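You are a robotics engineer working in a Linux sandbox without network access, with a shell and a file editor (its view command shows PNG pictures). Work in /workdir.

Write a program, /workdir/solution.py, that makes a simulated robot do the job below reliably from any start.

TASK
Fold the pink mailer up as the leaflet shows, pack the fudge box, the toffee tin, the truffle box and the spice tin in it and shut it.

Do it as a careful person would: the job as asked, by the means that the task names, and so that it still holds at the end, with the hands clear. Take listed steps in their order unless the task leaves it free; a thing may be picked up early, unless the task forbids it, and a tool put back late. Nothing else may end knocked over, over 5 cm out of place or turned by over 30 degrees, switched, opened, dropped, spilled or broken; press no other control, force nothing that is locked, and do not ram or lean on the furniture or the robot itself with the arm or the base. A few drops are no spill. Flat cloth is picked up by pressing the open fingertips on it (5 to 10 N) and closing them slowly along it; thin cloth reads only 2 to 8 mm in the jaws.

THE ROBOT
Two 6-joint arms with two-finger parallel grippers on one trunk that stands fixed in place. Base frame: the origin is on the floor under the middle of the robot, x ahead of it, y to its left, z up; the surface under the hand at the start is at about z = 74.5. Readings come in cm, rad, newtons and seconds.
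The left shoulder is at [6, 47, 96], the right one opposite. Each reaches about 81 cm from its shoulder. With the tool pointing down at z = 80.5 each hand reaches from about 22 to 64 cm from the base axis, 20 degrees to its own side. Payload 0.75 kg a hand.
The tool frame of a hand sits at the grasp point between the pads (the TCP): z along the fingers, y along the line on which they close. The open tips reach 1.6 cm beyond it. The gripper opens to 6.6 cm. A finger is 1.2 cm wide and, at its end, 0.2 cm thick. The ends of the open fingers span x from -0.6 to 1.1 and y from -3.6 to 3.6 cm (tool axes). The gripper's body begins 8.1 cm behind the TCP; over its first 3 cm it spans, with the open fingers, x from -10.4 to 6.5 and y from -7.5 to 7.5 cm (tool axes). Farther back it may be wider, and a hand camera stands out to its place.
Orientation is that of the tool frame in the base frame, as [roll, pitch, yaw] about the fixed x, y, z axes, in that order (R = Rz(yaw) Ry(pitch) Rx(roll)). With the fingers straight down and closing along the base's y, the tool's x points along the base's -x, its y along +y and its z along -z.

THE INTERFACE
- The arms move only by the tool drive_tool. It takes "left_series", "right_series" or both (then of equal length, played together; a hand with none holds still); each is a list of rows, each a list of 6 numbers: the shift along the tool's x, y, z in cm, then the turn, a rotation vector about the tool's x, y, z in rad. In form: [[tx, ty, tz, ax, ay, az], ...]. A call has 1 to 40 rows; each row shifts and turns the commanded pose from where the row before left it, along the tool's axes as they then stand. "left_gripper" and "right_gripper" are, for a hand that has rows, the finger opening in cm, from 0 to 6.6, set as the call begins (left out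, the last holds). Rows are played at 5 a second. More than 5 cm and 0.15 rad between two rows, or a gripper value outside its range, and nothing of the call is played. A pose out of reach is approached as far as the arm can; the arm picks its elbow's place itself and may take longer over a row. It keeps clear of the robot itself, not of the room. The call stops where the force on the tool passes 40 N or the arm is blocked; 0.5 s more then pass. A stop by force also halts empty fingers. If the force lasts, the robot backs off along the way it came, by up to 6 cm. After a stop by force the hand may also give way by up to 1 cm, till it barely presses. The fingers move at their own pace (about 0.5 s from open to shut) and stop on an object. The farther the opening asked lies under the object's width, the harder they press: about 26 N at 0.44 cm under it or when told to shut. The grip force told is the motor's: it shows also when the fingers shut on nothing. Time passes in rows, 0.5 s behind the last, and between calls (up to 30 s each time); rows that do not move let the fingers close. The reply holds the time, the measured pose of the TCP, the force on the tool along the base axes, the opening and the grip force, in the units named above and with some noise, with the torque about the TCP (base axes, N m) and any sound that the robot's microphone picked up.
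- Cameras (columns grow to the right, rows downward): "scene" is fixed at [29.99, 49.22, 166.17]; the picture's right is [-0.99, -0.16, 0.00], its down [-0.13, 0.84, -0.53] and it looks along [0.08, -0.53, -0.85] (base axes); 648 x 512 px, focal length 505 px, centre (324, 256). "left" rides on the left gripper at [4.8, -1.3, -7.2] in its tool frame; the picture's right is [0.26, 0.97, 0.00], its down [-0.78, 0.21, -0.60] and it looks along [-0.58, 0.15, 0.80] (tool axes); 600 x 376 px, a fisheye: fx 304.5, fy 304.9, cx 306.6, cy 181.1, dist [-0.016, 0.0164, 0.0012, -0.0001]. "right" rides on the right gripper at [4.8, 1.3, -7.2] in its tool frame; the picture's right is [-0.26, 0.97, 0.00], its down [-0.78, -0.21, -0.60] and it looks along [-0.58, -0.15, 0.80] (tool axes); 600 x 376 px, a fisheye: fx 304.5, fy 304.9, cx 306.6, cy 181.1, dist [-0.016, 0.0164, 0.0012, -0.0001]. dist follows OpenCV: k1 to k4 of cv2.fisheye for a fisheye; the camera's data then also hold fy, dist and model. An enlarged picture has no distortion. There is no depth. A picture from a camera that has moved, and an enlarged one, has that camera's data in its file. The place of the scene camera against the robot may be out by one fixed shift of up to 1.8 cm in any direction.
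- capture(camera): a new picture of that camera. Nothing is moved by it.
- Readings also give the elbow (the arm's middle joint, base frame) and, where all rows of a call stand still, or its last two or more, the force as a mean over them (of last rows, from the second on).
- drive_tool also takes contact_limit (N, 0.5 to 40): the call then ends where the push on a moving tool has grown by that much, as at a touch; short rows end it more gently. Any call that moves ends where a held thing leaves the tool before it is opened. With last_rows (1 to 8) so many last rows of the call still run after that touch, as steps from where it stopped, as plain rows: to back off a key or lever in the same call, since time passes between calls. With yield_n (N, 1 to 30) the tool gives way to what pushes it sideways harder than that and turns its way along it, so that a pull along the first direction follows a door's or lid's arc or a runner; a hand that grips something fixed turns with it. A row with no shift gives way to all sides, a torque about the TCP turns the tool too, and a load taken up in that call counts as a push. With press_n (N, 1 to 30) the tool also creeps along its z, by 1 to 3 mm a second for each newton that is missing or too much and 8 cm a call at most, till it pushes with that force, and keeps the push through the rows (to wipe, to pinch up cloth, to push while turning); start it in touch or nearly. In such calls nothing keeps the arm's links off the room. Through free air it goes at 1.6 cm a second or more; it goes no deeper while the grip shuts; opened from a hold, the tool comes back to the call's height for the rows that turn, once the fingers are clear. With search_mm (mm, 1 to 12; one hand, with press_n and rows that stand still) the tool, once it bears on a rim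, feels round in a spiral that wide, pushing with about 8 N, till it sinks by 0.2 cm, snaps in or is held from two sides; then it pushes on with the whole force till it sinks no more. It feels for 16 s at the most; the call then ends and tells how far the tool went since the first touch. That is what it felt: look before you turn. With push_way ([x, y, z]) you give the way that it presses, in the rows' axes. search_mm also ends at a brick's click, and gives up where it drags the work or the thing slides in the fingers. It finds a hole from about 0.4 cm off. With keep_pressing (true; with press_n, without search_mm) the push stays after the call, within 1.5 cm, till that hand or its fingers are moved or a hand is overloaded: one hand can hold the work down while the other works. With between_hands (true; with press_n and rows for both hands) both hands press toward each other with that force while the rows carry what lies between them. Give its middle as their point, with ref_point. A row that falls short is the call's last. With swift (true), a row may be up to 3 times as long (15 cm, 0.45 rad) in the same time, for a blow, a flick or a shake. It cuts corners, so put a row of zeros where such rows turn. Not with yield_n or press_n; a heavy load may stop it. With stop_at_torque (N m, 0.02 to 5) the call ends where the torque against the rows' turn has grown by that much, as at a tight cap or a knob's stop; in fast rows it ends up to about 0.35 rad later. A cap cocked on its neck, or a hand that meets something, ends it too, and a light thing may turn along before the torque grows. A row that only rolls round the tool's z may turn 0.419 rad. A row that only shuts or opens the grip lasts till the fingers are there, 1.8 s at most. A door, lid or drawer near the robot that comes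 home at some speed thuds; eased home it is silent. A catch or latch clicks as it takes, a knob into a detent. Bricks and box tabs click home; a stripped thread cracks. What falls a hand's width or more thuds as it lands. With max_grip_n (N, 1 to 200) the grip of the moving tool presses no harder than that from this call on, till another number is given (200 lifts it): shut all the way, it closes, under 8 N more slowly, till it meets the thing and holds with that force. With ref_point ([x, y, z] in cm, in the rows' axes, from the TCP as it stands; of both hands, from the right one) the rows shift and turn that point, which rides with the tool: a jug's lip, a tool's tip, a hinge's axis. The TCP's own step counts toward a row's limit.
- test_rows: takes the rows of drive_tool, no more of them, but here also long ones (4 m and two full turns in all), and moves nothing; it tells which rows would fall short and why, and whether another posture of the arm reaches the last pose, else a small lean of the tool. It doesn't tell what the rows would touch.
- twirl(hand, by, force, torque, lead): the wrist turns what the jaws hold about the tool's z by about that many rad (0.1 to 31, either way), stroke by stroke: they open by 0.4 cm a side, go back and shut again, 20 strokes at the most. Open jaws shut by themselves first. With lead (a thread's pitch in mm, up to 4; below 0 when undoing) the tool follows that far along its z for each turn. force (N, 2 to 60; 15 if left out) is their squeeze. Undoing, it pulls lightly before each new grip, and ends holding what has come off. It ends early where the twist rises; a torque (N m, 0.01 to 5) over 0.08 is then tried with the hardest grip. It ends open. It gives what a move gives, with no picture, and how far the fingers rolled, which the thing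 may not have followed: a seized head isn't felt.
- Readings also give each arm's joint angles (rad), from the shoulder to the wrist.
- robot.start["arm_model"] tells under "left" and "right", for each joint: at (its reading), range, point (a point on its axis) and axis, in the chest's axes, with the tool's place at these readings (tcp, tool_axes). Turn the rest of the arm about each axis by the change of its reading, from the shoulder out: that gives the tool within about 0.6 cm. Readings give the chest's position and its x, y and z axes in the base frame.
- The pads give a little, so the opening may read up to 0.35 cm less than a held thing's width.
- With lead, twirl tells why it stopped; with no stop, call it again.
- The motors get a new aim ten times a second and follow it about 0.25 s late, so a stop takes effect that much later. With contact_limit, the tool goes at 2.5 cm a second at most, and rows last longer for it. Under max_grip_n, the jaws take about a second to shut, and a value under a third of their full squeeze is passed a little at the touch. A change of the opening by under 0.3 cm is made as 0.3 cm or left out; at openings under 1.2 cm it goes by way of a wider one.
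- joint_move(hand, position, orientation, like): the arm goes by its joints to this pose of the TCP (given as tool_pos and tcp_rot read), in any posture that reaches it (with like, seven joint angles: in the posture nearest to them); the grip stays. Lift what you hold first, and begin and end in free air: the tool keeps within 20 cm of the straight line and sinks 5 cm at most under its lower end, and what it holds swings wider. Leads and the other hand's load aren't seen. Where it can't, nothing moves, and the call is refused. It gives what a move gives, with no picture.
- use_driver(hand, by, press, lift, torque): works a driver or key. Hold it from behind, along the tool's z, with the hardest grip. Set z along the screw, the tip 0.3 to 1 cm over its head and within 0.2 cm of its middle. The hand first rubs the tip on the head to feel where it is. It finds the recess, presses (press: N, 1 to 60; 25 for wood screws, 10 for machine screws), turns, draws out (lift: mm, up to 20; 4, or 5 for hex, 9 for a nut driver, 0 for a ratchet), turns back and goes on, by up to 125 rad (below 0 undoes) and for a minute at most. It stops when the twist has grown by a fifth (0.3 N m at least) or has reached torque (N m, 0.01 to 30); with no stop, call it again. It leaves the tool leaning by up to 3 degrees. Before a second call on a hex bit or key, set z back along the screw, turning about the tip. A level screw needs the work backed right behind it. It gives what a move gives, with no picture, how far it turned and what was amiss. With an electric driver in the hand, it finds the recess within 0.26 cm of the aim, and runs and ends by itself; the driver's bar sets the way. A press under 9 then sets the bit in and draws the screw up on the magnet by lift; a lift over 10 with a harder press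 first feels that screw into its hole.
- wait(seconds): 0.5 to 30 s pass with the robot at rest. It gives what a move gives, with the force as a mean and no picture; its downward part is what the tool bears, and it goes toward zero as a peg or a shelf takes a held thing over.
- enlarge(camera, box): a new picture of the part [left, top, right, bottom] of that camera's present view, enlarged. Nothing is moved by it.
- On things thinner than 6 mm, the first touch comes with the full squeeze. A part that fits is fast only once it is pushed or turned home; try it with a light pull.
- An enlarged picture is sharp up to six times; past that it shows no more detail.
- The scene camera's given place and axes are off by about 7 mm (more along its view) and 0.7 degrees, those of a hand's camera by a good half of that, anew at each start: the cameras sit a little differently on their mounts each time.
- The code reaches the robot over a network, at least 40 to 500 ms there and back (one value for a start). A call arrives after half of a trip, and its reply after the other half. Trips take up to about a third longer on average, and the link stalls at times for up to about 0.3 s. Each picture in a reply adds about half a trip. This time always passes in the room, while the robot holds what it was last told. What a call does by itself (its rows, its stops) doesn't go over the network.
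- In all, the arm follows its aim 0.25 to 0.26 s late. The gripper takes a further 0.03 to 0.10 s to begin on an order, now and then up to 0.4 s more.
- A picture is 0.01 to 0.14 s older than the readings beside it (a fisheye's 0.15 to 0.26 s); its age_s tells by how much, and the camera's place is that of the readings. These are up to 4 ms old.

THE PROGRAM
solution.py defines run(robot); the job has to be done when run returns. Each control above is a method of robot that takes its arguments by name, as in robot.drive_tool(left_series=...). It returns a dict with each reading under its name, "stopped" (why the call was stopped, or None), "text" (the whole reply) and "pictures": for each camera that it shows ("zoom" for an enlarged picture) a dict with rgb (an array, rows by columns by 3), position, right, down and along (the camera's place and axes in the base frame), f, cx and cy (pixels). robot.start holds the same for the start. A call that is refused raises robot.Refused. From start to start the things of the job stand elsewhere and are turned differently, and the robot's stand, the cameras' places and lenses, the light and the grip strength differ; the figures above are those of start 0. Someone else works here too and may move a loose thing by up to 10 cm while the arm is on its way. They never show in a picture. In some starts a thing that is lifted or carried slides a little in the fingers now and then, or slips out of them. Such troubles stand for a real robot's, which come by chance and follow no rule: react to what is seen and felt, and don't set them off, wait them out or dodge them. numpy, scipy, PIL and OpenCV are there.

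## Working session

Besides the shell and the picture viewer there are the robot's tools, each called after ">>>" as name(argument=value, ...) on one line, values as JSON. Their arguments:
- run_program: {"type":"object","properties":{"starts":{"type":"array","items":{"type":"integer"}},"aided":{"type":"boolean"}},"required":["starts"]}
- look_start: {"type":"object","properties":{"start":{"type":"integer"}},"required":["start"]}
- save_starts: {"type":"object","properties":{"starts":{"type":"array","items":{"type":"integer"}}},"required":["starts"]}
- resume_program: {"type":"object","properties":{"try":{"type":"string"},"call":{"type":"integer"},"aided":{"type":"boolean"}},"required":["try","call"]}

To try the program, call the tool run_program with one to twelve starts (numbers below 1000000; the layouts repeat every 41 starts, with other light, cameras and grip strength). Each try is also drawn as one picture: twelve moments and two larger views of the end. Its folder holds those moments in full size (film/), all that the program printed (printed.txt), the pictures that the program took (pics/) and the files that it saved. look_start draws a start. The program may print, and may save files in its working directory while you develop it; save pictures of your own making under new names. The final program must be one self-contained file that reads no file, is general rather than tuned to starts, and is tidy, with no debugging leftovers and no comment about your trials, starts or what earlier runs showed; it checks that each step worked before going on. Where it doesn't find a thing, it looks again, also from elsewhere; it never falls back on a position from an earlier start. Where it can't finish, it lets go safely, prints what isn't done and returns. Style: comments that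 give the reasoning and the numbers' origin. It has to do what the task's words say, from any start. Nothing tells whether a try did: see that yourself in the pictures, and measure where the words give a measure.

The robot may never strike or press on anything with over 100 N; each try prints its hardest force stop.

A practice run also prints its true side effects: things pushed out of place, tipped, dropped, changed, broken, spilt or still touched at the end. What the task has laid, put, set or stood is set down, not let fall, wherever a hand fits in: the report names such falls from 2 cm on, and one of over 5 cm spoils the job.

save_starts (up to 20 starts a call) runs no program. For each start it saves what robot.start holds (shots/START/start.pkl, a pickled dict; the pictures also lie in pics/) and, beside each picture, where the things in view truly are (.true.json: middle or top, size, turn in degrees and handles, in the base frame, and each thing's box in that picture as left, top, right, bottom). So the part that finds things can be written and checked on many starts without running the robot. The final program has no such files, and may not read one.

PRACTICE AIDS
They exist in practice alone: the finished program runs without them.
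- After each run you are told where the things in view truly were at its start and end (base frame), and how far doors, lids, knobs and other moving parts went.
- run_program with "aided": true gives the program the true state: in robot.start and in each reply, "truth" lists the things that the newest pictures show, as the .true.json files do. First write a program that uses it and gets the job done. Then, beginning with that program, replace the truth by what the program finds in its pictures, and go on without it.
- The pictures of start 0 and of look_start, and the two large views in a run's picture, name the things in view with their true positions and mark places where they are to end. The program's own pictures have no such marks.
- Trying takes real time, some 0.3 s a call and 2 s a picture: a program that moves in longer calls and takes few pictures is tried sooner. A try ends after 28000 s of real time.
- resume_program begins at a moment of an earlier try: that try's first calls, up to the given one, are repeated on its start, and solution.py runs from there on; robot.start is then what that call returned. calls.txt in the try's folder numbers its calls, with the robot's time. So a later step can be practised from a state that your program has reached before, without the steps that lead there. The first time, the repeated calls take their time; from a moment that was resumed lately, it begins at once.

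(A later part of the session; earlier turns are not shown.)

>>> run_program(starts=[3,12,0,7,9,15], aided=true)

```text
start 3: the program ran to its end; ended at 574 s after 230 calls; force stops 1, the hardest at 40 N; side effects: none; picture: runs/132_start3/film.png
truly, at the start (base frame, cm): pink mailer middle [35.2, 2.4, 74.6], turned -105.0 degrees; fudge box middle [58.0, 47.0, 76.3], turned 155.0 degrees; pink mailer inside top [35.6, 2.3, 74.8], turned -105.0 degrees; toffee tin middle [53.7, 39.1, 76.3], turned 144.0 degrees; truffle box middle [47.5, -36.9, 76.3], turned -50.0 degrees; spice tin middle [54.8, -31.7, 76.3], turned -61.0 degrees; pink mailer left inner wall middle [39.9, 20.4, 74.6], turned to 0.0 degrees (shut 90.0, open 0.0); pink mailer left wall top middle [39.1, 17.3, 74.6], turned to 0.0 degrees (shut 90.0, open 0.0); pink mailer left outer wall middle [38.3, 14.2, 74.6], turned to -0.0 degrees (shut 90.0, open 0.0); pink mailer left back ear middle [46.2, 11.3, 74.6], turned to 0.0 degrees (shut 90.0, open 0.0); pink mailer left front ear middle [30.0, 15.6, 74.6], turned to -0.0 degrees (shut 90.0, open 0.0); pink mailer left lid wing middle [54.3, 8.0, 74.6], turned to 0.0 degrees (shut 90.0, open 0.0); pink mailer right front ear middle [24.1, -6.6, 74.6], turned to -0.0 degrees (shut 90.0, open 0.0); pink mailer right outer wall middle [32.1, -9.5, 74.6], turned to -0.0 degrees (shut 90.0, open 0.0); pink mailer right wall top middle [31.3, -12.6, 74.6], turned to 0.0 degrees (shut 90.0, open 0.0); pink mailer right inner wall middle [30.5, -15.7, 74.6], turned to 0.0 degrees (shut 90.0, open 0.0)
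truly, at the end (base frame, cm): pink mailer middle [42.9, -2.3, 74.7], turned -93.0 degrees; fudge box middle [58.0, 47.0, 76.3], turned 155.0 degrees; pink mailer inside top [43.3, -2.3, 74.8], turned -93.0 degrees; toffee tin middle [53.7, 39.1, 76.3], turned 144.0 degrees; truffle box middle [47.5, -36.9, 76.3], turned -50.0 degrees; spice tin middle [54.8, -31.7, 76.3], turned -61.0 degrees; pink mailer left inner wall middle [43.7, 15.8, 77.0], turned to 24.7 degrees (shut 90.0, open 0.0); pink mailer left front ear middle [37.7, 7.4, 78.3], turned to 79.1 degrees (shut 90.0, open 0.0); pink mailer left wall top middle [43.6, 13.1, 75.4], turned to 1.2 degrees (shut 90.0, open 0.0); pink mailer front wall middle [35.4, -2.0, 76.8], turned to 49.3 degrees (shut 90.0, open 0.0); pink mailer left outer wall middle [43.4, 9.9, 75.0], turned to 7.3 degrees (shut 90.0, open 0.0); pink mailer right front ear middle [36.9, -11.5, 78.3], turned to 79.7 degrees (shut 90.0, open 0.0); pink mailer left back ear middle [49.2, 6.9, 78.3], turned to 78.4 degrees (shut 90.0, open 0.0); pink mailer right outer wall middle [42.4, -14.5, 74.7], turned to -0.0 degrees (shut 90.0, open 0.0); pink mailer right back ear middle [48.4, -12.0, 78.3], turned to 79.4 degrees (shut 90.0, open 0.0); pink mailer back wall middle [50.6, -2.6, 76.7], turned to 44.8 degrees (shut 90.0, open 0.0)
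truly, parts that move: pink mailer left inner wall turns from 90 (shut) to 0 (open) degrees: 0 at the start, 0 to 25.2 on the way, 24.7 at the end; pink mailer left wall top turns from 90 (shut) to 0 (open) degrees: 0 at the start, -0.3 to 1.8 on the way, 1.2 at the end; pink mailer left outer wall turns from 90 (shut) to 0 (open) degrees: -0 at the start, -1.6 to 7.6 on the way, 7.3 at the end; pink mailer left back ear turns from 90 (shut) to 0 (open) degrees: 0 at the start, -1.4 to 79.3 on the way, 78.4 at the end; pink mailer left front ear turns from 90 (shut) to 0 (open) degrees: -0 at the start, -0 to 79.4 on the way, 79.1 at the end; pink mailer left lid wing turns from 90 (shut) to 0 (open) degrees: 0 at the start, 0 to 0.4 on the way, 0.4 at the end; pink mailer right front ear turns from 90 (shut) to 0 (open) degrees: -0 at the start, -0 to 80.1 on the way, 79.7 at the end; pink mailer right outer wall turns from 90 (shut) to 0 (open) degrees: -0 at the start, -0 to 0.3 on the way, -0 at the end
calibrated 21 36.9 [ 34.9   2.5 -14.7] [35.2,2.4,-15] 
   [ 0.3 -0.3  0.4 -0.7  0.5 -1.1] [ 0.  -0.   0.2] lag [[-2, -9, -5, 0, -1, -4], [2, 22, 3, 0, 4, 7]]
   [-0.1 -0.3  0.4  1.7 -0.5 -3.9] [0.2 0.5 0.1] lag [[-3, -11, -5, 7, -2, -4], [2, 21, 7, 8, 9, 0]]
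scan 4 [-0.4 -0.2] [-0.4 -0.2] [0.3 0.1] [-0.1  0.2]
pry 0 l1.9 l0.5 r1.3 r0.6:  47 t91 [35.3,2.2,-14] RW=6 | 0.64  
pry 1 l1.6 l0.5 r1.3 r0.7:  67 t135 [35.5,2.0,-13] RW=28 | 0.67  VIS RW=21/28
tilt 2 l1.6 l0.6 r1.2:  80 t171 [35.1,2.2,-15] back=49~ RW=-4 | 0.70  
drag 0:  87 t189 [36.6,0.3,-3]  | 0.78  
pry 0 l0.4 l0.2 r0.4 r0.2:  107 t234 [36.7,0.4,-3] RF=27 | 0.65  VIS RF=21/27
tilt 1 l0.4 l0.2 r0.4:  119 t263 [36.7,0.5,-3] front=10 | 0.68  VIS RF=22/27
bend_front_plan 2 l0.7 r0.7:  127 t293 [37.0,0.6,-5] front=46 | 0.76  
   NOTE 129
fold_ear 0 l0.5: Trying again: stopped in row 7 (right hand): the force on the tool passed its limit at 40 N (the readings are from after the stop); the commanded pose is now the measured one
 136 t315 [37.0,0.5,-5]  | 0.77  
fold_ear 1 l0.5:  144 t343 [37.0,0.5,-5] LB=79 | 0.73  
fold_ear 0 l0.5:  152 t372 [37.2,0.3,-5] front=39~ LF=79 | 0.71  
fold_ear 0 r0.5:  160 t398 [37.3,0.4,-5] RB=80 | 0.71 [-0.5  0.2  0.6] 
fold_ear 0 r0.4:  168 t423 [37.3,0.4,-5] RF=80 | 0.73  
curl_side 0 l0.7:  182 t457 [39.7,-1.2,-7] front=47 LI=23 | 0.73 [-0.7  0.3 -0.1] 
curl_side 1 l0.7:  196 t492 [41.0,-1.6,-6]  | 0.73  
 199 t497 [41.0,-1.6,-6]  | 0.75  
curl_side 2 l0.7:  213 t533 [42.0,-2.0,-4] LT=1 LI=25 | 0.74 [-0.6  0.3 -0.4] VIS LT=11/1
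curl_side 3 l0.7:  227 t568 [42.9,-2.3,-3]  | 0.74 [-0.6  0.3  0.1] 
 230 t573 [42.9,-2.3,-3]  | 0.74 [-0.6  0.3  0.1] 
ABORT

start 12: the program ran to its end; ended at 939 s after 379 calls; force stops 0; side effects: none; picture: runs/132_start12/film.png
truly, at the start (base frame, cm): pink mailer middle [26.0, 0.0, 74.6], turned -89.0 degrees; fudge box middle [28.1, 47.3, 76.3], turned -178.0 degrees; pink mailer inside top [26.4, 0.0, 74.8], turned -89.0 degrees; toffee tin middle [27.8, 38.3, 76.3], turned 171.0 degrees; truffle box middle [35.9, -30.6, 76.3], turned 111.0 degrees; spice tin middle [27.3, -33.3, 76.3], turned 100.0 degrees; pink mailer right back ear middle [34.6, -11.3, 74.6], turned to 0.0 degrees (shut 90.0, open 0.0); pink mailer right outer wall middle [26.2, -12.3, 74.6], turned to -0.0 degrees (shut 90.0, open 0.0); pink mailer right lid wing middle [43.2, -10.0, 74.6], turned to 0.0 degrees (shut 90.0, open 0.0); pink mailer right wall top middle [26.3, -15.5, 74.6], turned to 0.0 degrees (shut 90.0, open 0.0); pink mailer back wall middle [34.5, 0.2, 74.6], turned to -0.0 degrees (shut 90.0, open 0.0); pink mailer right inner wall middle [26.4, -18.7, 74.6], turned to 0.0 degrees (shut 90.0, open 0.0); pink mailer lid middle [42.9, 0.4, 74.6], turned to -0.0 degrees (shut 90.0, open 0.0); pink mailer right front ear middle [17.8, -11.7, 74.6], turned to -0.0 degrees (shut 90.0, open 0.0); pink mailer front wall middle [17.4, -0.2, 74.6], turned to 0.0 degrees (shut 90.0, open 0.0); pink mailer tuck flap middle [50.9, 0.6, 74.6], turned to -0.0 degrees (shut 90.0, open 0.0)
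truly, at the end (base frame, cm): pink mailer middle [32.3, -0.3, 74.6], turned 92.0 degrees; fudge box middle [28.1, 47.3, 76.3], turned -178.0 degrees; pink mailer inside top [31.9, -0.3, 74.8], turned 92.0 degrees; toffee tin middle [27.8, 38.3, 76.3], turned 171.0 degrees; truffle box middle [35.9, -30.6, 76.3], turned 111.0 degrees; spice tin middle [27.3, -33.3, 76.3], turned 100.0 degrees; pink mailer left wall top middle [32.7, -13.2, 79.6], turned to 30.2 degrees (shut 90.0, open 0.0); pink mailer left inner wall middle [32.6, -10.7, 81.1], turned to 72.5 degrees (shut 90.0, open 0.0); pink mailer right inner wall middle [31.9, 13.5, 82.6], turned to 24.9 degrees (shut 90.0, open 0.0); pink mailer left outer wall middle [32.6, -11.4, 77.0], turned to 52.3 degrees (shut 90.0, open 0.0); pink mailer left back ear middle [26.8, -10.0, 78.3], turned to 78.8 degrees (shut 90.0, open 0.0); pink mailer right wall top middle [31.9, 12.8, 79.5], turned to 0.8 degrees (shut 90.0, open 0.0); pink mailer left front ear middle [37.9, -9.6, 78.3], turned to 80.2 degrees (shut 90.0, open 0.0); pink mailer right front ear middle [37.4, 9.1, 78.4], turned to 84.7 degrees (shut 90.0, open 0.0); pink mailer left lid wing middle [19.3, -11.0, 83.1], turned to 0.0 degrees (shut 90.0, open 0.0); pink mailer right outer wall middle [31.9, 10.8, 77.0], turned to 52.5 degrees (shut 90.0, open 0.0)
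truly, parts that move: pink mailer right back ear turns from 90 (shut) to 0 (open) degrees: 0 at the start, -1 to 87.3 on the way, 80.9 at the end; pink mailer right outer wall turns from 90 (shut) to 0 (open) degrees: -0 at the start, -0.2 to 55.4 on the way, 52.5 at the end; pink mailer right lid wing turns from 90 (shut) to 0 (open) degrees: 0 at the start, 0 to 1.5 on the way, 1.3 at the end; pink mailer right wall top turns from 90 (shut) to 0 (open) degrees: 0 at the start, -0.4 to 1.7 on the way, 0.8 at the end; pink mailer back wall turns from 90 (shut) to 0 (open) degrees: -0 at the start, -0 to 90.4 on the way, 47 at the end; pink mailer right inner wall turns from 90 (shut) to 0 (open) degrees: 0 at the start, -0.3 to 26 on the way, 24.9 at the end; pink mailer lid turns from 90 (shut) to 0 (open) degrees: -0 at the start, -1.2 to 4.9 on the way, 3.6 at the end; pink mailer right front ear turns from 90 (shut) to 0 (open) degrees: -0 at the start, -0 to 88.3 on the way, 84.7 at the end
    304 follow r[1.3 7.8 4.7]g4.3 [23.2,-0.2,-180] LO=90 LT=11 LI=92 LB=90 LF=90 LW=-1
     306 follow r[1.5 8.2 3.1]g3.5 [23.2,-0.2,-180] LO=89 LT=13 LI=132 LB=89 LF=90 LW=-1
   NOTE 307 stopped in row 4 (right hand): the held thing left the tool; the comma
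     309 follow r[1.6 7.9 3.2]g3.4 [23.2,-0.1,-180] LO=88 LT=10 LI=130 LB=89 LF=89 LW=-1
     311 follow r[1.5 7.7 2.6]g3.4 [23.2,-0.2,-180] LO=90 LT=10 LI=137 LB=90 LF=90 LW=-1
     313 follow r[1.4 8.4 2.3]g2.0 [23.3,-0.5,-180 TILT1] LO=90 LT=33 LI=132 LB=90 LF=90 RB=87
     315 follow r[1.6 8.9 0.5]g0.9 [23.3,-0.4,-180] LO=90 LT=59 LI=120 LB=90 LF=90 RB=87
     317 set_grip r[1.6 8.9 0.5]g0.9 [23.3,-0.4,-179] LO=90 LT=60 LI=120 LB=90 LF=90 RB=87
     319 let_go r[1.2 8.7 0.5]g4.0 [23.5,-0.1,-180] LO=89 LT=45 LI=118 LB=90 LF=90 RB=85
 322 t813 [23.5,-0.2,-180] LO=55 LT=32 LI=81 LB=85 | 0.75  VIS LB=78/85
turn 0 r0.3:  329 t831 [32.1,-0.6,-178] LI=74 LB=79 LF=80 | 0.62  
 332 t841 [32.1,-0.6,-178] LI=74 LB=79 LF=80 | 0.63  VIS LT=15/30 LI=88/74
 338 t867 [24.7,-0.2,-179] LF=87 | 0.59  
     341 follow r[ 1.7 14.2  5.8]g5.2 [24.7,-0.2,-179 TILT1] LF=86
     343 follow r[ 1.7 11.1  6.4]g5.2 [24.7,-0.2,-179 TILT1] LF=86
     345 carry l[-5.  -5.1  2.6]g0.2 [23.6,-0.2,-180] LB=84 LF=87
     347 push l[-5.7 -5.2  2.6]g0.2 [23.2,-0.2,-180] LB=87 LF=87
     349 push l[-5.6 -5.3  2.6]g0.2 [23.2,-0.2,-180] LB=87 LF=88 RF=88
     351 follow r[1.7 9.6 6. ]g5.2 [23.2,-0.1,-180] LO=64 LB=88 LF=89 RF=88
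     353 follow r[1.6 7.5 5.9]g5.2 [23.2,-0.1,-180] LO=90 LB=90 LF=90 RF=88
     355 follow r[1.5 7.7 4.8]g4.3 [23.2,0.2,-180] LO=90 LB=90 LF=90 RF=88
     357 follow r[1.6 8.  3.3]g3.5 [23.2,0.2,-180] LO=89 LT=61 LI=101 LB=90 LF=90 RO=55 RF=88
     359 follow r[1.7 7.9 3.2]g3.4 [23.2,0.2,-180] LO=88 LT=43 LI=102 LB=89 LF=90 RO=55 RF=88
     361 follow r[1.5 7.6 2.8]g3.4 [23.2,0.2,-180] LO=88 LT=43 LI=106 LB=89 LF=89 RO=55 RF=88
     363 follow r[1.5 8.5 2.4]g1.3 [23.2,0.1,-180 TILT1] LO=90 LT=51 LI=125 LB=90 LF=90 RF=88
     365 follow r[1.5 8.6 0.8]g0.9 [23.2,0.1,-180] LO=90 LT=60 LI=120 LB=90 LF=90 RB=87
     367 set_grip r[1.6 8.6 0.7]g0.9 [23.2,0.1,-180 TILT1] LO=90 LT=61 LI=119 LB=90 LF=90 RB=87
     369 let_go r[1.5 8.5 0.7]g4.0 [23.2,0.2,-180 TILT1] LO=90 LT=45 LI=117 LB=90 LF=90 RB=87
 372 t919 [23.2,0.2,-180] LO=85 LI=80 LB=89 LF=89 RB=87 | 0.76  VIS LT=7/34 LI=93/80 LB=78/89 LF=82/89 RB=82/87
lock_at_slab 1 r0.3:  379 t938 [32.3,-0.3,-178] LO=52 LI=72 LB=79 LF=80 RB=81 | 0.60  VIS RB=86/81 RF=90/85
ABORT

start 0: the program ran to its end; ended at 847 s after 395 calls; force stops 0; side effects: none; picture: runs/132_start0/film.png
truly, at the start (base frame, cm): pink mailer middle [33.8, -8.0, 74.6], turned -91.0 degrees; fudge box middle [55.5, 30.8, 76.3], turned 78.0 degrees; pink mailer inside top [34.2, -8.0, 74.8], turned -91.0 degrees; toffee tin middle [46.9, 33.2, 76.3], turned 67.0 degrees; truffle box middle [57.4, -50.8, 76.3], turned 63.0 degrees; spice tin middle [49.7, -46.2, 76.3], turned 52.0 degrees; pink mailer right back ear middle [42.1, -19.6, 74.6], turned to 0.0 degrees (shut 90.0, open 0.0); pink mailer right inner wall middle [33.6, -26.7, 74.6], turned to 0.0 degrees (shut 90.0, open 0.0); pink mailer right wall top middle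 [33.7, -23.5, 74.6], turned to 0.0 degrees (shut 90.0, open 0.0); pink mailer right outer wall middle [33.7, -20.3, 74.6], turned to -0.0 degrees (shut 90.0, open 0.0); pink mailer right lid wing middle [50.8, -18.5, 74.6], turned to 0.0 degrees (shut 90.0, open 0.0); pink mailer left front ear middle [25.5, 3.6, 74.6], turned to -0.0 degrees (shut 90.0, open 0.0); pink mailer left wall top middle [34.0, 7.5, 74.6], turned to 0.0 degrees (shut 90.0, open 0.0); pink mailer left outer wall middle [33.9, 4.2, 74.6], turned to -0.0 degrees (shut 90.0, open 0.0); pink mailer left inner wall middle [34.0, 10.7, 74.6], turned to 0.0 degrees (shut 90.0, open 0.0); pink mailer left back ear middle [42.4, 3.4, 74.6], turned to 0.0 degrees (shut 90.0, open 0.0)
truly, at the end (base frame, cm): pink mailer middle [31.8, -0.1, 74.6], turned 91.0 degrees; fudge box middle [55.5, 30.8, 76.3], turned 78.0 degrees; pink mailer inside top [31.4, -0.1, 74.8], turned 91.0 degrees; toffee tin middle [46.9, 33.2, 76.3], turned 67.0 degrees; truffle box middle [57.4, -50.8, 76.3], turned 63.0 degrees; spice tin middle [49.7, -46.2, 76.3], turned 52.0 degrees; pink mailer right inner wall middle [31.7, 15.2, 81.7], turned to 19.4 degrees (shut 90.0, open 0.0); pink mailer left wall top middle [32.0, -12.9, 79.6], turned to 31.1 degrees (shut 90.0, open 0.0); pink mailer left inner wall middle [31.9, -10.3, 81.1], turned to 72.7 degrees (shut 90.0, open 0.0); pink mailer right wall top middle [31.7, 13.7, 78.9], turned to -0.9 degrees (shut 90.0, open 0.0); pink mailer right front ear middle [37.1, 9.2, 78.4], turned to 84.1 degrees (shut 90.0, open 0.0); pink mailer right outer wall middle [31.7, 11.4, 76.7], turned to 44.3 degrees (shut 90.0, open 0.0); pink mailer left outer wall middle [31.9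, -11.1, 77.0], turned to 53.1 degrees (shut 90.0, open 0.0); pink mailer left front ear middle [37.3, -9.4, 78.3], turned to 79.6 degrees (shut 90.0, open 0.0); pink mailer left back ear middle [26.1, -9.4, 78.4], turned to 83.3 degrees (shut 90.0, open 0.0); pink mailer right back ear middle [25.9, 9.2, 78.4], turned to 83.4 degrees (shut 90.0, open 0.0)
truly, parts that move: pink mailer right back ear turns from 90 (shut) to 0 (open) degrees: 0 at the start, 0 to 86.3 on the way, 83.4 at the end; pink mailer right inner wall turns from 90 (shut) to 0 (open) degrees: 0 at the start, -0.3 to 27.4 on the way, 19.4 at the end; pink mailer right wall top turns from 90 (shut) to 0 (open) degrees: 0 at the start, -1.3 to 2 on the way, -0.9 at the end; pink mailer right outer wall turns from 90 (shut) to 0 (open) degrees: -0 at the start, -0.1 to 53.5 on the way, 44.3 at the end; pink mailer right lid wing turns from 90 (shut) to 0 (open) degrees: 0 at the start, 0 to 1.5 on the way, 1.4 at the end; pink mailer left front ear turns from 90 (shut) to 0 (open) degrees: -0 at the start, -0 to 90.1 on the way, 79.6 at the end; pink mailer left wall top turns from 90 (shut) to 0 (open) degrees: 0 at the start, -0.1 to 60.8 on the way, 31.1 at the end; pink mailer left outer wall turns from 90 (shut) to 0 (open) degrees: -0 at the start, -0.1 to 90.5 on the way, 53.1 at the end
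    315 follow r[2.  7.8 5.6]g5.2 [23.2,0.1,180] LO=90 LT=24 LI=57 LB=90 LF=90
     317 follow r[1.7 8.1 4.5]g4.4 [23.2,0.1,180] LO=90 LT=21 LI=89 LB=90 LF=90
   NOTE 318 stopped in row 3 (right hand): the held thing left the tool; the comma
     320 follow r[1.7 8.6 3.4]g3.4 [23.2,0.1,180] LO=88 LT=18 LI=124 LB=89 LF=89
     322 follow r[1.8 7.9 3.8]g3.4 [23.4,0.2,180] LO=90 LT=16 LI=117 LB=90 LF=90 LW=-1
     324 follow r[1.8 7.7 3.5]g3.4 [23.4,0.2,180] LO=90 LT=18 LI=123 LB=90 LF=90 LW=-1
     326 follow r[1.3 8.5 3.5]g1.9 [23.6,0.1,181] LO=90 LT=21 LI=136 LB=90 LF=90 LW=-1
     328 follow r[1.4 9.1 1.2]g1.0 [23.6,0.1,181] LO=90 LT=57 LI=122 LB=90 LF=90
     330 set_grip r[1.4 9.1 1.1]g0.8 [23.6,0.1,181] LO=90 LT=59 LI=120 LB=90 LF=90
     332 let_go r[1.4 8.8 2.1]g4.0 [23.6,0.1,181] LO=89 LT=42 LI=114 LB=89 LF=89 LW=-1
 335 t744 [23.6,0.1,181] LO=55 LT=30 LI=77 | 0.70  
 337 t748 [23.6,0.1,181] LO=55 LT=30 LI=77 | 0.68  VIS LT=18/30 LB=79/85
turn 1 r0.3:  344 t764 [31.9,-0.1,182] LF=80 | 0.58  VIS LT=113/29
 350 t781 [25.0,-0.1,181] back=74 LF=87 | 0.49  VIS LF=82/87
     353 follow r[ 1.8 14.3  6.2]g5.2 [24.9,-0.1,181] 
     355 follow r[ 1.8 11.2  6.7]g5.2 [24.9,-0.1,181] LO=54
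     357 carry l[-4.  -4.9  3. ]g0.2 [23.4,0.0,180] LO=54
     359 push l[-5.7 -4.9  3. ]g0.2 [23.2,0.0,180] LO=54 LB=87 RB=86
     361 push l[-5.7 -4.9  3. ]g0.2 [23.2,0.0,180] LO=54 LB=87 RB=86
     363 follow r[1.6 9.6 6.3]g5.2 [23.2,0.0,180] LO=68 LB=88 RB=86
     365 follow r[1.7 7.8 6.3]g5.3 [23.2,0.1,180] LO=90 LB=90 LF=90 RB=86
     367 follow r[1.5 8.1 5.1]g4.3 [23.2,0.2,180] LO=90 LB=90 LF=90 RB=86
     369 follow r[1.4 8.3 3.7]g3.3 [23.2,0.3,180] LO=90 LT=51 LI=100 LB=90 LF=90 RB=86
     371 follow r[1.9 8.  3.4]g3.4 [23.2,0.3,180] LO=89 LT=40 LI=100 LB=90 LW=-4 RB=86
     373 follow r[1.7 7.6 3.1]g3.4 [23.2,0.3,180] LO=90 LT=38 LI=106 LB=90 LF=90 LW=-3
   NOTE 374 stopped in row 3 (right hand): the held thing left the tool; the comma
     376 follow r[1.4 8.8 2.5]g1.1 [23.3,0.3,180] LO=90 LT=52 LI=124 LB=90 LF=90 LW=-3 RO=44 RB=86
     378 follow r[1.3 9.  1.2]g0.9 [23.3,0.3,180] LO=90 LT=60 LI=120 LB=90 LF=90 RB=86
     380 set_grip r[1.4 8.9 1.1]g0.8 [23.3,0.2,180] LO=90 LT=61 LI=119 LB=90 LF=90 RB=86
     382 let_go r[1.3 9.2 0.7]g4.0 [23.4,0.4,180 TILT1] LO=90 LT=48 LI=119 LB=90 RO=44
 385 t826 [23.4,0.2,181 TILT1] LO=58 | 0.61  VIS LT=24/33
lock_at_slab 1 r0.3:  392 t843 [31.8,-0.1,181] LI=73 LF=80 | 0.65  
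 395 t846 [31.8,-0.1,181] LI=73 LF=80 | 0.67  
ABORT

start 7: the program ran to its end; ended at 796 s after 396 calls; force stops 0; side effects: gift left was pushed out of place; picture: runs/132_start7/film.png
truly, at the start (base frame, cm): pink mailer middle [27.9, -13.7, 74.6], turned -85.0 degrees; fudge box middle [49.9, 16.1, 76.3], turned -15.0 degrees; pink mailer inside top [28.3, -13.7, 74.8], turned -85.0 degrees; toffee tin middle [52.9, 24.6, 76.3], turned -26.0 degrees; truffle box middle [34.6, -45.2, 76.3], turned -108.0 degrees; spice tin middle [42.9, -48.5, 76.3], turned -119.0 degrees; pink mailer right inner wall middle [29.7, -32.3, 74.6], turned to 0.0 degrees (shut 90.0, open 0.0); pink mailer right wall top middle [29.4, -29.1, 74.6], turned to 0.0 degrees (shut 90.0, open 0.0); pink mailer right outer wall middle [29.1, -25.9, 74.6], turned to -0.0 degrees (shut 90.0, open 0.0); pink mailer right back ear middle [37.4, -24.3, 74.6], turned to 0.0 degrees (shut 90.0, open 0.0); pink mailer left back ear middle [35.2, -1.5, 74.6], turned to 0.0 degrees (shut 90.0, open 0.0); pink mailer left wall top middle [26.4, 1.7, 74.6], turned to 0.0 degrees (shut 90.0, open 0.0); pink mailer left inner wall middle [26.1, 4.9, 74.6], turned to 0.0 degrees (shut 90.0, open 0.0); pink mailer left outer wall middle [26.8, -1.5, 74.6], turned to -0.0 degrees (shut 90.0, open 0.0); pink mailer left lid wing middle [43.9, -1.8, 74.6], turned to 0.0 degrees (shut 90.0, open 0.0); pink mailer right front ear middle [20.7, -25.9, 74.6], turned to -0.0 degrees (shut 90.0, open 0.0)
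truly, at the end (base frame, cm): pink mailer middle [32.7, 0.0, 74.6], turned 92.0 degrees; fudge box middle [55.4, 17.9, 76.3], turned -3.0 degrees; pink mailer inside top [32.3, 0.0, 74.8], turned 92.0 degrees; toffee tin middle [56.7, 27.0, 76.3], turned -13.0 degrees; truffle box middle [34.6, -45.2, 76.3], turned -108.0 degrees; spice tin middle [42.9, -48.5, 76.3], turned -119.0 degrees; pink mailer left wall top middle [33.1, -12.8, 79.6], turned to 29.5 degrees (shut 90.0, open 0.0); pink mailer left inner wall middle [33.0, -10.3, 81.2], turned to 72.2 degrees (shut 90.0, open 0.0); pink mailer right inner wall middle [32.3, 13.9, 82.6], turned to 25.1 degrees (shut 90.0, open 0.0); pink mailer left outer wall middle [33.1, -11.0, 77.0], turned to 53.0 degrees (shut 90.0, open 0.0); pink mailer right wall top middle [32.3, 13.2, 79.5], turned to 1.0 degrees (shut 90.0, open 0.0); pink mailer left back ear middle [27.1, -9.6, 78.3], turned to 79.3 degrees (shut 90.0, open 0.0); pink mailer left front ear middle [38.4, -9.2, 78.3], turned to 79.5 degrees (shut 90.0, open 0.0); pink mailer right front ear middle [37.9, 9.4, 78.4], turned to 84.2 degrees (shut 90.0, open 0.0); pink mailer left lid wing middle [19.6, -10.7, 82.9], turned to 0.2 degrees (shut 90.0, open 0.0); pink mailer right outer wall middle [32.4, 11.2, 76.9], turned to 51.9 degrees (shut 90.0, open 0.0)
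truly, parts that move: pink mailer right inner wall turns from 90 (shut) to 0 (open) degrees: 0 at the start, -0.4 to 26.9 on the way, 25.1 at the end; pink mailer right wall top turns from 90 (shut) to 0 (open) degrees: 0 at the start, -0.4 to 2 on the way, 1 at the end; pink mailer right outer wall turns from 90 (shut) to 0 (open) degrees: -0 at the start, -0 to 55.4 on the way, 51.9 at the end; pink mailer right back ear turns from 90 (shut) to 0 (open) degrees: 0 at the start, 0 to 87 on the way, 82.6 at the end; pink mailer left back ear turns from 90 (shut) to 0 (open) degrees: 0 at the start, -1.3 to 90.1 on the way, 79.3 at the end; pink mailer left wall top turns from 90 (shut) to 0 (open) degrees: 0 at the start, -0.3 to 60.9 on the way, 29.5 at the end; pink mailer left inner wall turns from 90 (shut) to 0 (open) degrees: 0 at the start, -0.2 to 137.2 on the way, 72.2 at the end; pink mailer left outer wall turns from 90 (shut) to 0 (open) degrees: -0 at the start, -2.7 to 90.5 on the way, 53 at the end
90 LT=16 LI=56 LB=90 LF=90 RB=87
     321 follow r[1.3 8.  4.7]g4.3 [23.2,0.2,-180] LO=90 LT=11 LI=93 LB=90 LF=90 RB=87
   NOTE 322 stopped in row 3 (right hand): the held thing left the tool; the comma
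     324 follow r[1.4 8.3 3.3]g3.3 [23.2,0.3,-180] LO=88 LT=12 LI=131 LB=89 LF=89 RB=87
     326 follow r[1.6 7.8 3.5]g3.2 [23.2,0.3,-180] LO=90 LT=10 LI=126 LB=90 LF=90 RB=87
     328 follow r[1.5 7.5 3.5]g3.2 [23.3,0.3,-180 TILT1] LO=90 LT=10 LI=131 LB=90 LF=90 RB=86
     330 follow r[1.6 8.3 3.1]g2.1 [23.3,0.1,-180] LO=90 LT=19 LI=137 LB=90 LF=90 RB=86
     332 follow r[1.6 8.9 1.1]g1.0 [23.3,0.2,-180] LO=90 LT=56 LI=122 LB=90 LF=90 RB=86
     334 set_grip r[1.6 8.9 1.1]g0.8 [23.3,0.2,-180] LO=90 LT=59 LI=121 LB=90 LF=90 RB=86
     336 let_go r[1.6 8.8 1.1]g4.0 [23.3,0.1,-180] LO=89 LT=40 LI=120 LB=90 LF=90 RB=86
 339 t718 [23.4,0.1,-179] LO=56 LT=29 LI=79 LB=86 | 0.72 [-0.5 -0.2 -0.7] VIS LT=11/29 LI=95/79 LB=80/86
turn 0 r0.3:  346 t732 [32.6,0.0,-179] LB=79 LF=80 | 0.67 [-0.5 -0.3 -0.3] VIS RF=89/84
 352 t745 [25.5,0.2,-179] back=73 LF=87 | 0.71 [-0.6 -0.3  0.1] VIS LF=80/87
     355 follow r[ 1.5 14.1  6.2]g5.2 [25.5,0.2,-179] LB=79
     357 follow r[ 1.5 11.1  6.7]g5.2 [25.5,0.2,-179] LB=79
     359 carry l[-4.1 -5.3  2.5]g0.2 [23.9,0.2,-180] 
     361 push l[-5.7 -5.3  2.5]g0.2 [23.7,0.2,-180] 
     363 push l[-5.4 -5.3  2.5]g0.2 [23.5,0.2,-180] 
     365 follow r[1.6 9.5 6.3]g5.2 [23.5,0.2,-180] LO=69 LB=87
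     367 follow r[1.5 7.7 6.1]g5.3 [23.5,0.2,-180] LO=90 LB=90 LF=90
     369 follow r[1.4 8.  4.8]g4.3 [23.4,0.3,-180] LO=90 LB=90 LF=90
     371 follow r[1.6 8.4 3.1]g3.5 [23.4,0.3,-180] LO=87 LT=41 LI=106 LB=89 LF=89
   NOTE 372 stopped in row 3 (right hand): the held thing left the tool; the comma
     374 follow r[1.7 7.8 3.1]g3.4 [23.5,0.4,-180] LO=90 LT=37 LI=106 LB=90 LF=90
     376 follow r[1.6 7.6 2.4]g3.3 [23.5,0.4,-180] back=86 LO=90 LT=39 LI=110 LB=90 LF=90
     378 follow r[1.6 8.8 2. ]g1.2 [23.6,0.2,-180 TILT1] LO=90 LT=51 LI=124 LB=90 LF=90
     380 follow r[1.6 9.  0.6]g0.9 [23.6,0.3,-180] LO=90 LT=60 LI=120 LB=90 LF=90
     382 set_grip r[1.6 9.  0.6]g0.9 [23.6,0.3,-180] LO=90 LT=61 LI=119 LB=90 LF=90
     384 let_go r[1.5 8.7 0.8]g4.0 [23.7,0.4,-180] LO=89 LT=46 LI=115 LB=89 LF=90
 387 t778 [23.7,0.3,-180 TILT1] LT=32 | 0.59 [-0.6 -0.1  0.2] 
 389 t781 [23.7,0.3,-180 TILT1] LT=32 | 0.67 [-0.5 -0.2 -0.2] VIS LT=14/32 LI=95/79
lock_at_slab 1 r0.3:  396 t796 [32.7,0.0,-178] LI=72 LF=80 | 0.65 [-0.5 -0.2 -0.6] VIS RF=90/84
ABORT

start 9: the program ran to its end; ended at 887 s after 391 calls; force stops 0; side effects: none; picture: runs/132_start9/film.png
truly, at the start (base frame, cm): pink mailer middle [34.6, -11.1, 74.6], turned -102.0 degrees; fudge box middle [41.2, 34.3, 76.3], turned 146.0 degrees; pink mailer inside top [35.0, -11.2, 74.8], turned -102.0 degrees; toffee tin middle [35.6, 27.3, 76.3], turned 135.0 degrees; truffle box middle [51.2, -48.5, 76.3], turned 105.0 degrees; spice tin middle [42.4, -50.2, 76.3], turned 94.0 degrees; pink mailer left wall top middle [38.0, 4.0, 74.6], turned to 0.0 degrees (shut 90.0, open 0.0); pink mailer left outer wall middle [37.3, 0.8, 74.6], turned to -0.0 degrees (shut 90.0, open 0.0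); pink mailer left inner wall middle [38.7, 7.1, 74.6], turned to 0.0 degrees (shut 90.0, open 0.0); pink mailer left front ear middle [28.9, 1.9, 74.6], turned to -0.0 degrees (shut 90.0, open 0.0); pink mailer left back ear middle [45.3, -1.7, 74.6], turned to 0.0 degrees (shut 90.0, open 0.0); pink mailer right back ear middle [40.4, -24.1, 74.6], turned to 0.0 degrees (shut 90.0, open 0.0); pink mailer right lid wing middle [49.0, -24.9, 74.6], turned to 0.0 degrees (shut 90.0, open 0.0); pink mailer right wall top middle [31.3, -26.2, 74.6], turned to 0.0 degrees (shut 90.0, open 0.0); pink mailer front wall middle [26.3, -9.3, 74.6], turned to 0.0 degrees (shut 90.0, open 0.0); pink mailer right outer wall middle [32.0, -23.1, 74.6], turned to -0.0 degrees (shut 90.0, open 0.0)
truly, at the end (base frame, cm): pink mailer middle [32.6, 0.5, 74.6], turned 93.0 degrees; fudge box middle [41.2, 34.3, 76.3], turned 146.0 degrees; pink mailer inside top [32.2, 0.5, 74.8], turned 93.0 degrees; toffee tin middle [35.6, 27.3, 76.3], turned 135.0 degrees; truffle box middle [51.2, -48.5, 76.3], turned 105.0 degrees; spice tin middle [42.4, -50.2, 76.3], turned 94.0 degrees; pink mailer left wall top middle [33.1, -12.3, 79.7], turned to 30.1 degrees (shut 90.0, open 0.0); pink mailer left inner wall middle [33.0, -9.7, 81.2], turned to 72.2 degrees (shut 90.0, open 0.0); pink mailer right inner wall middle [31.9, 14.7, 82.4], turned to 24.0 degrees (shut 90.0, open 0.0); pink mailer left outer wall middle [33.1, -10.5, 77.0], turned to 53.9 degrees (shut 90.0, open 0.0); pink mailer right wall top middle [32.0, 13.7, 79.4], turned to 0.8 degrees (shut 90.0, open 0.0); pink mailer left back ear middle [27.1, -9.1, 78.3], turned to 81.7 degrees (shut 90.0, open 0.0); pink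 mailer left front ear middle [38.4, -8.6, 78.3], turned to 80.4 degrees (shut 90.0, open 0.0); pink mailer right front ear middle [37.5, 10.1, 78.4], turned to 82.5 degrees (shut 90.0, open 0.0); pink mailer left lid wing middle [20.2, -10.4, 83.4], turned to -1.4 degrees (shut 90.0, open 0.0); pink mailer right outer wall middle [32.1, 11.7, 76.9], turned to 50.6 degrees (shut 90.0, open 0.0)
truly, parts that move: pink mailer left wall top turns from 90 (shut) to 0 (open) degrees: 0 at the start, -0.5 to 60.8 on the way, 30.1 at the end; pink mailer left outer wall turns from 90 (shut) to 0 (open) degrees: -0 at the start, -0.3 to 90.5 on the way, 53.9 at the end; pink mailer left inner wall turns from 90 (shut) to 0 (open) degrees: 0 at the start, -0.4 to 136 on the way, 72.2 at the end; pink mailer left front ear turns from 90 (shut) to 0 (open) degrees: -0 at the start, -0 to 91.9 on the way, 80.4 at the end; pink mailer left back ear turns from 90 (shut) to 0 (open) degrees: 0 at the start, -1.2 to 91.9 on the way, 81.7 at the end; pink mailer right back ear turns from 90 (shut) to 0 (open) degrees: 0 at the start, 0 to 85.4 on the way, 83.2 at the end; pink mailer right lid wing turns from 90 (shut) to 0 (open) degrees: 0 at the start, -28.8 to 60.1 on the way, 2 at the end; pink mailer right wall top turns from 90 (shut) to 0 (open) degrees: 0 at the start, -0.1 to 5.5 on the way, 0.8 at the end
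=88 LB=89
     310 push l[-5.7 -5.6  2.5]g0.2 [23.4,0.3,181] LO=88 LB=89
     312 follow r[1.2 9.8 6.2]g5.2 [23.2,0.4,180] LO=90 LT=11 LI=39 LB=90 LF=90
     314 follow r[1.5 7.7 5.9]g5.2 [23.2,0.4,180] LO=90 LT=17 LI=60 LB=90 LF=90
   NOTE 315 stopped in row 3 (right hand): the held thing left the tool; the comma
     317 follow r[1.4 8.  4.8]g4.2 [23.2,0.6,180] LO=90 LT=16 LI=89 LB=90 LF=90
     319 follow r[1.3 8.2 3.6]g3.6 [23.3,0.7,180] LO=86 LT=13 LI=123 LB=89
     321 follow r[1.4 7.9 3.9]g3.4 [23.4,0.6,180] LO=87 LT=11 LI=123 LB=89
     323 follow r[1.3 7.4 3.4]g3.4 [23.4,0.7,180] LO=90 LT=12 LI=128 LB=90 LF=90
     325 follow r[1.3 8.3 3.3]g2.0 [23.4,0.4,180] LO=90 LT=22 LI=136 LB=90 LF=90
     327 follow r[1.6 8.9 0.9]g0.9 [23.4,0.4,180] LO=90 LT=57 LI=122 LB=90 LF=90
     329 set_grip r[1.6 8.9 0.9]g0.8 [23.4,0.4,180 TILT1] LO=90 LT=60 LI=120 LB=90 LF=90
     331 let_go r[1.4 9.  0.9]g4.0 [23.4,0.4,180 TILT1] LO=90 LT=45 LI=119 LB=90
 334 t790 [23.5,0.4,181] lid=10~ LO=57 LT=30 LI=78 | 0.72  VIS LT=15/30 LI=95/78
turn 0 r0.3:  341 t806 [32.8,-0.1,181] LF=80 | 0.65  VIS RF=88/82
 347 t822 [25.1,0.2,181] back=73 LO=49~ LF=87 | 0.61  VIS LF=80/87
     350 follow r[ 1.6 14.1  6.2]g5.2 [25.1,0.2,181] LO=53
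     352 follow r[ 1.6 11.   6.8]g5.2 [25.1,0.2,181] LO=58
     354 carry l[-4.6 -4.8  2.9]g0.2 [23.9,0.2,181] LO=58
     356 push l[-5.9 -4.8  2.9]g0.2 [23.5,0.2,181] LO=59 LB=86
     358 push l[-5.6 -4.7  2.9]g0.2 [23.2,0.2,180] LO=59 LB=87
     360 follow r[1.5 9.6 6.4]g5.2 [23.2,0.2,180] LO=72 LB=88
     362 follow r[1.4 7.9 6.1]g5.2 [23.2,0.3,180] LO=90 LB=90 LF=90
     364 follow r[1.2 8.  4.9]g4.4 [23.2,0.5,180] LO=90 LB=92 LF=92
     366 follow r[1.4 8.5 3.1]g3.5 [23.2,0.6,180] LO=87 LT=42 LI=104 LB=89
   NOTE 367 stopped in row 3 (right hand): the held thing left the tool; the comma
     369 follow r[1.8 7.9 3.1]g3.4 [23.3,0.7,180] LO=86 LT=38 LI=105 LB=89
     371 follow r[1.6 7.6 3.1]g3.4 [23.4,0.7,180] LO=90 LT=39 LI=106 LB=90 LF=90
     373 follow r[1.4 8.8 2.4]g1.1 [23.5,0.6,180] LO=90 LT=52 LI=124 LB=90 LF=90
     375 follow r[1.4 8.9 1.5]g0.9 [23.5,0.6,180] LO=90 LT=60 LI=120 LB=90 LF=90
     377 set_grip r[1.4 8.9 1.3]g0.8 [23.5,0.6,180] LO=90 LT=61 LI=119 LB=90 LF=90
     379 let_go r[1.2 9.1 0.9]g4.1 [23.5,0.6,180] LO=89 LT=46 LI=117 LB=90
 382 t866 [23.5,0.6,180] LO=57 | 0.70 [-0.2 -0.5 -0.4] 
 384 t871 [23.5,0.6,180] LO=57 | 0.71  VIS LB=79/85
lock_at_slab 1 r0.3:  391 t886 [32.6,0.5,183] LI=72 LF=80 | 0.65  VIS RF=89/82
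ABORT

start 15: the program ran to its end; ended at 235 s after 122 calls; force stops 0; side effects: none; picture: runs/132_start15/film.png
truly, at the start (base frame, cm): pink mailer middle [23.7, -2.7, 74.6], turned -87.0 degrees; fudge box middle [31.3, 34.2, 76.3], turned 156.0 degrees; pink mailer inside top [24.1, -2.7, 74.8], turned -87.0 degrees; toffee tin middle [27.1, 26.3, 76.3], turned 145.0 degrees; truffle box middle [42.2, -45.5, 76.3], turned 125.0 degrees; spice tin middle [34.5, -50.2, 76.3], turned 114.0 degrees; pink mailer left back ear middle [31.5, 9.2, 74.6], turned to 0.0 degrees (shut 90.0, open 0.0); pink mailer left outer wall middle [23.0, 9.5, 74.6], turned to -0.0 degrees (shut 90.0, open 0.0); pink mailer left wall top middle [22.9, 12.8, 74.6], turned to 0.0 degrees (shut 90.0, open 0.0); pink mailer left inner wall middle [22.7, 15.9, 74.6], turned to 0.0 degrees (shut 90.0, open 0.0); pink mailer back wall middle [32.2, -2.3, 74.6], turned to -0.0 degrees (shut 90.0, open 0.0); pink mailer left lid wing middle [40.2, 8.5, 74.6], turned to 0.0 degrees (shut 90.0, open 0.0); pink mailer left front ear middle [14.7, 8.3, 74.6], turned to -0.0 degrees (shut 90.0, open 0.0); pink mailer right inner wall middle [24.6, -21.3, 74.6], turned to 0.0 degrees (shut 90.0, open 0.0); pink mailer lid middle [40.6, -1.8, 74.6], turned to -0.0 degrees (shut 90.0, open 0.0); pink mailer right wall top middle [24.5, -18.2, 74.6], turned to 0.0 degrees (shut 90.0, open 0.0)
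truly, at the end (base frame, cm): pink mailer middle [22.7, -1.4, 74.6], turned -89.0 degrees; fudge box middle [31.3, 34.4, 76.3], turned 156.0 degrees; pink mailer inside top [23.1, -1.4, 74.8], turned -89.0 degrees; toffee tin middle [27.1, 26.4, 76.3], turned 145.0 degrees; truffle box middle [42.2, -45.5, 76.3], turned 125.0 degrees; spice tin middle [34.5, -50.2, 76.3], turned 114.0 degrees; pink mailer right lid wing middle [36.2, -11.5, 83.0], turned to -3.9 degrees (shut 90.0, open 0.0); pink mailer right back ear middle [30.4, -12.8, 76.6], turned to -1.3 degrees (shut 90.0, open 0.0); pink mailer left lid wing middle [35.8, 9.1, 83.1], turned to 0.8 degrees (shut 90.0, open 0.0); pink mailer left back ear middle [30.1, 10.2, 76.7], turned to -0.1 degrees (shut 90.0, open 0.0); pink mailer left inner wall middle [22.5, 17.3, 74.7], turned to 0.4 degrees (shut 90.0, open 0.0); pink mailer left wall top middle [22.5, 14.1, 74.7], turned to -0.4 degrees (shut 90.0, open 0.0); pink mailer right inner wall middle [23.0, -20.1, 74.6], turned to 0.1 degrees (shut 90.0, open 0.0); pink mailer right wall top middle [22.9, -16.9, 74.7], turned to -0.1 degrees (shut 90.0, open 0.0); pink mailer left outer wall middle [22.6, 10.8, 74.7], turned to 0.1 degrees (shut 90.0, open 0.0); pink mailer lid middle [35.9, -1.2, 83.1], turned to 2.2 degrees (shut 90.0, open 0.0)
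truly, parts that move: pink mailer left back ear turns from 90 (shut) to 0 (open) degrees: 0 at the start, -0.4 to 0.5 on the way, -0.1 at the end; pink mailer left outer wall turns from 90 (shut) to 0 (open) degrees: -0 at the start, -0.1 to 1.9 on the way, 0.1 at the end; pink mailer left wall top turns from 90 (shut) to 0 (open) degrees: 0 at the start, -0.4 to 1 on the way, -0.4 at the end; pink mailer left inner wall turns from 90 (shut) to 0 (open) degrees: 0 at the start, 0 to 1.1 on the way, 0.4 at the end; pink mailer back wall turns from 90 (shut) to 0 (open) degrees: -0 at the start, -0.2 to 49 on the way, 47 at the end; pink mailer left lid wing turns from 90 (shut) to 0 (open) degrees: 0 at the start, 0 to 0.8 on the way, 0.8 at the end; pink mailer left front ear turns from 90 (shut) to 0 (open) degrees: -0 at the start, -0 to 1.7 on the way, 1.1 at the end; pink mailer right inner wall turns from 90 (shut) to 0 (open) degrees: 0 at the start, 0 to 0.2 on the way, 0.1 at the end
calibrated 18 30.6 [23.4 -2.9  2.8] [23.7,-2.7,3] 
   [-0.2 -0.  -0.4  0.1  1.3 -1.7] [ 0.3 -0.3 -0.9] lag [[-2, -11, -7, -14, -4, 9], [3, 20, 8, -7, 5, 14]]
   [-0.2  0.2 -0.  -0.4  1.2  1.5] [0.2 0.2 0.1] lag [[0, -10, -8, -9, -1, 5], [4, 18, 9, -1, 1, 6]]
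scan 8 [-0.  -0.1] [-0.2 -0.2] [-0.1 -0.7] [-0.3 -0.2]
pry 0 l1.7 l0.4 r1.5 r0.4:  50 t96 [23.6,-2.6,3] RW=21 | 0.80 [-0.3 -0.5  0.4] 
tilt 1 l1.8 l0.5 r1.5:  63 t128 [22.9,-2.6,1] back=49 RW=-4 | 0.81 [-0.4 -0.5 -0. ] 
   NOTE 65 left hand w 5 (row 5: the arm would meet the robot's body; short by 0.3 cm and 0.0 rad)
drag 0: Trying again: an arm fell short
   anchor left [ 0 11  2 -9 -5 13] [-1 10  2 -4 -6  2]
   anchor right [-6  1 -1 -8  3  6] [ -2   1   0 -11   1  10]
 74 t152 [22.9,-2.3,1]  | 0.80  
   NOTE 76 left hand w 5 (row 5: the arm would meet the robot's body; short by 0.6 cm and 0.017 rad)
drag 1: Trying again: an arm fell short
   anchor left [  0   7   5 -12  -3  19] [ 0  8  6 -4 -4  5]
   anchor right [  0  10  16  -9 -10   0] [  0  11   8 -10  -4   1]
 85 t171 [22.9,-2.0,1]  | 0.73  
   NOTE 87 left hand w 5 (row 5: the arm would meet the robot's body; short by 0.4 cm and 0.017 rad)
drag 2: Trying again: an arm fell short
   anchor left [ -5   1   3 -10   0  12] [ -2   3   2 -10   0  13]
   anchor right [-5  1  4 -2 -5 -3] [-3  2  5 -1 -5  0]
 96 t191 [22.9,-1.7,1]  | 0.83  
   NOTE 98 left hand w 6 (row 6: the arm would meet the robot's body; short by 0.5 cm and 0.017 rad)
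drag 3: Trying again: an arm fell short
   anchor left [ 4  7  6  6 -1 -5] [  1   7   5   8  -1 -10]
   anchor right [ -2  18  14 -19  -7   7] [  0  18   7 -11  -6   4]
 107 t209 [22.8,-1.7,1]  | 0.76  
   NOTE 109 left hand w 6 (row 6: the arm would meet the robot's body; short by 0.5 cm and 0.017 rad)
drag 4: Trying again: an arm fell short
   anchor left [11 13  0 10  4  5] [ 3 13 -1 10  1 -3]
   anchor right [ 0 15 -1 -9  0  6] [ 0 14  0 -8  0  6]
 118 t228 [22.7,-1.4,1]  | 0.77  
GAVE UP the mailer does not slide to its working place
```

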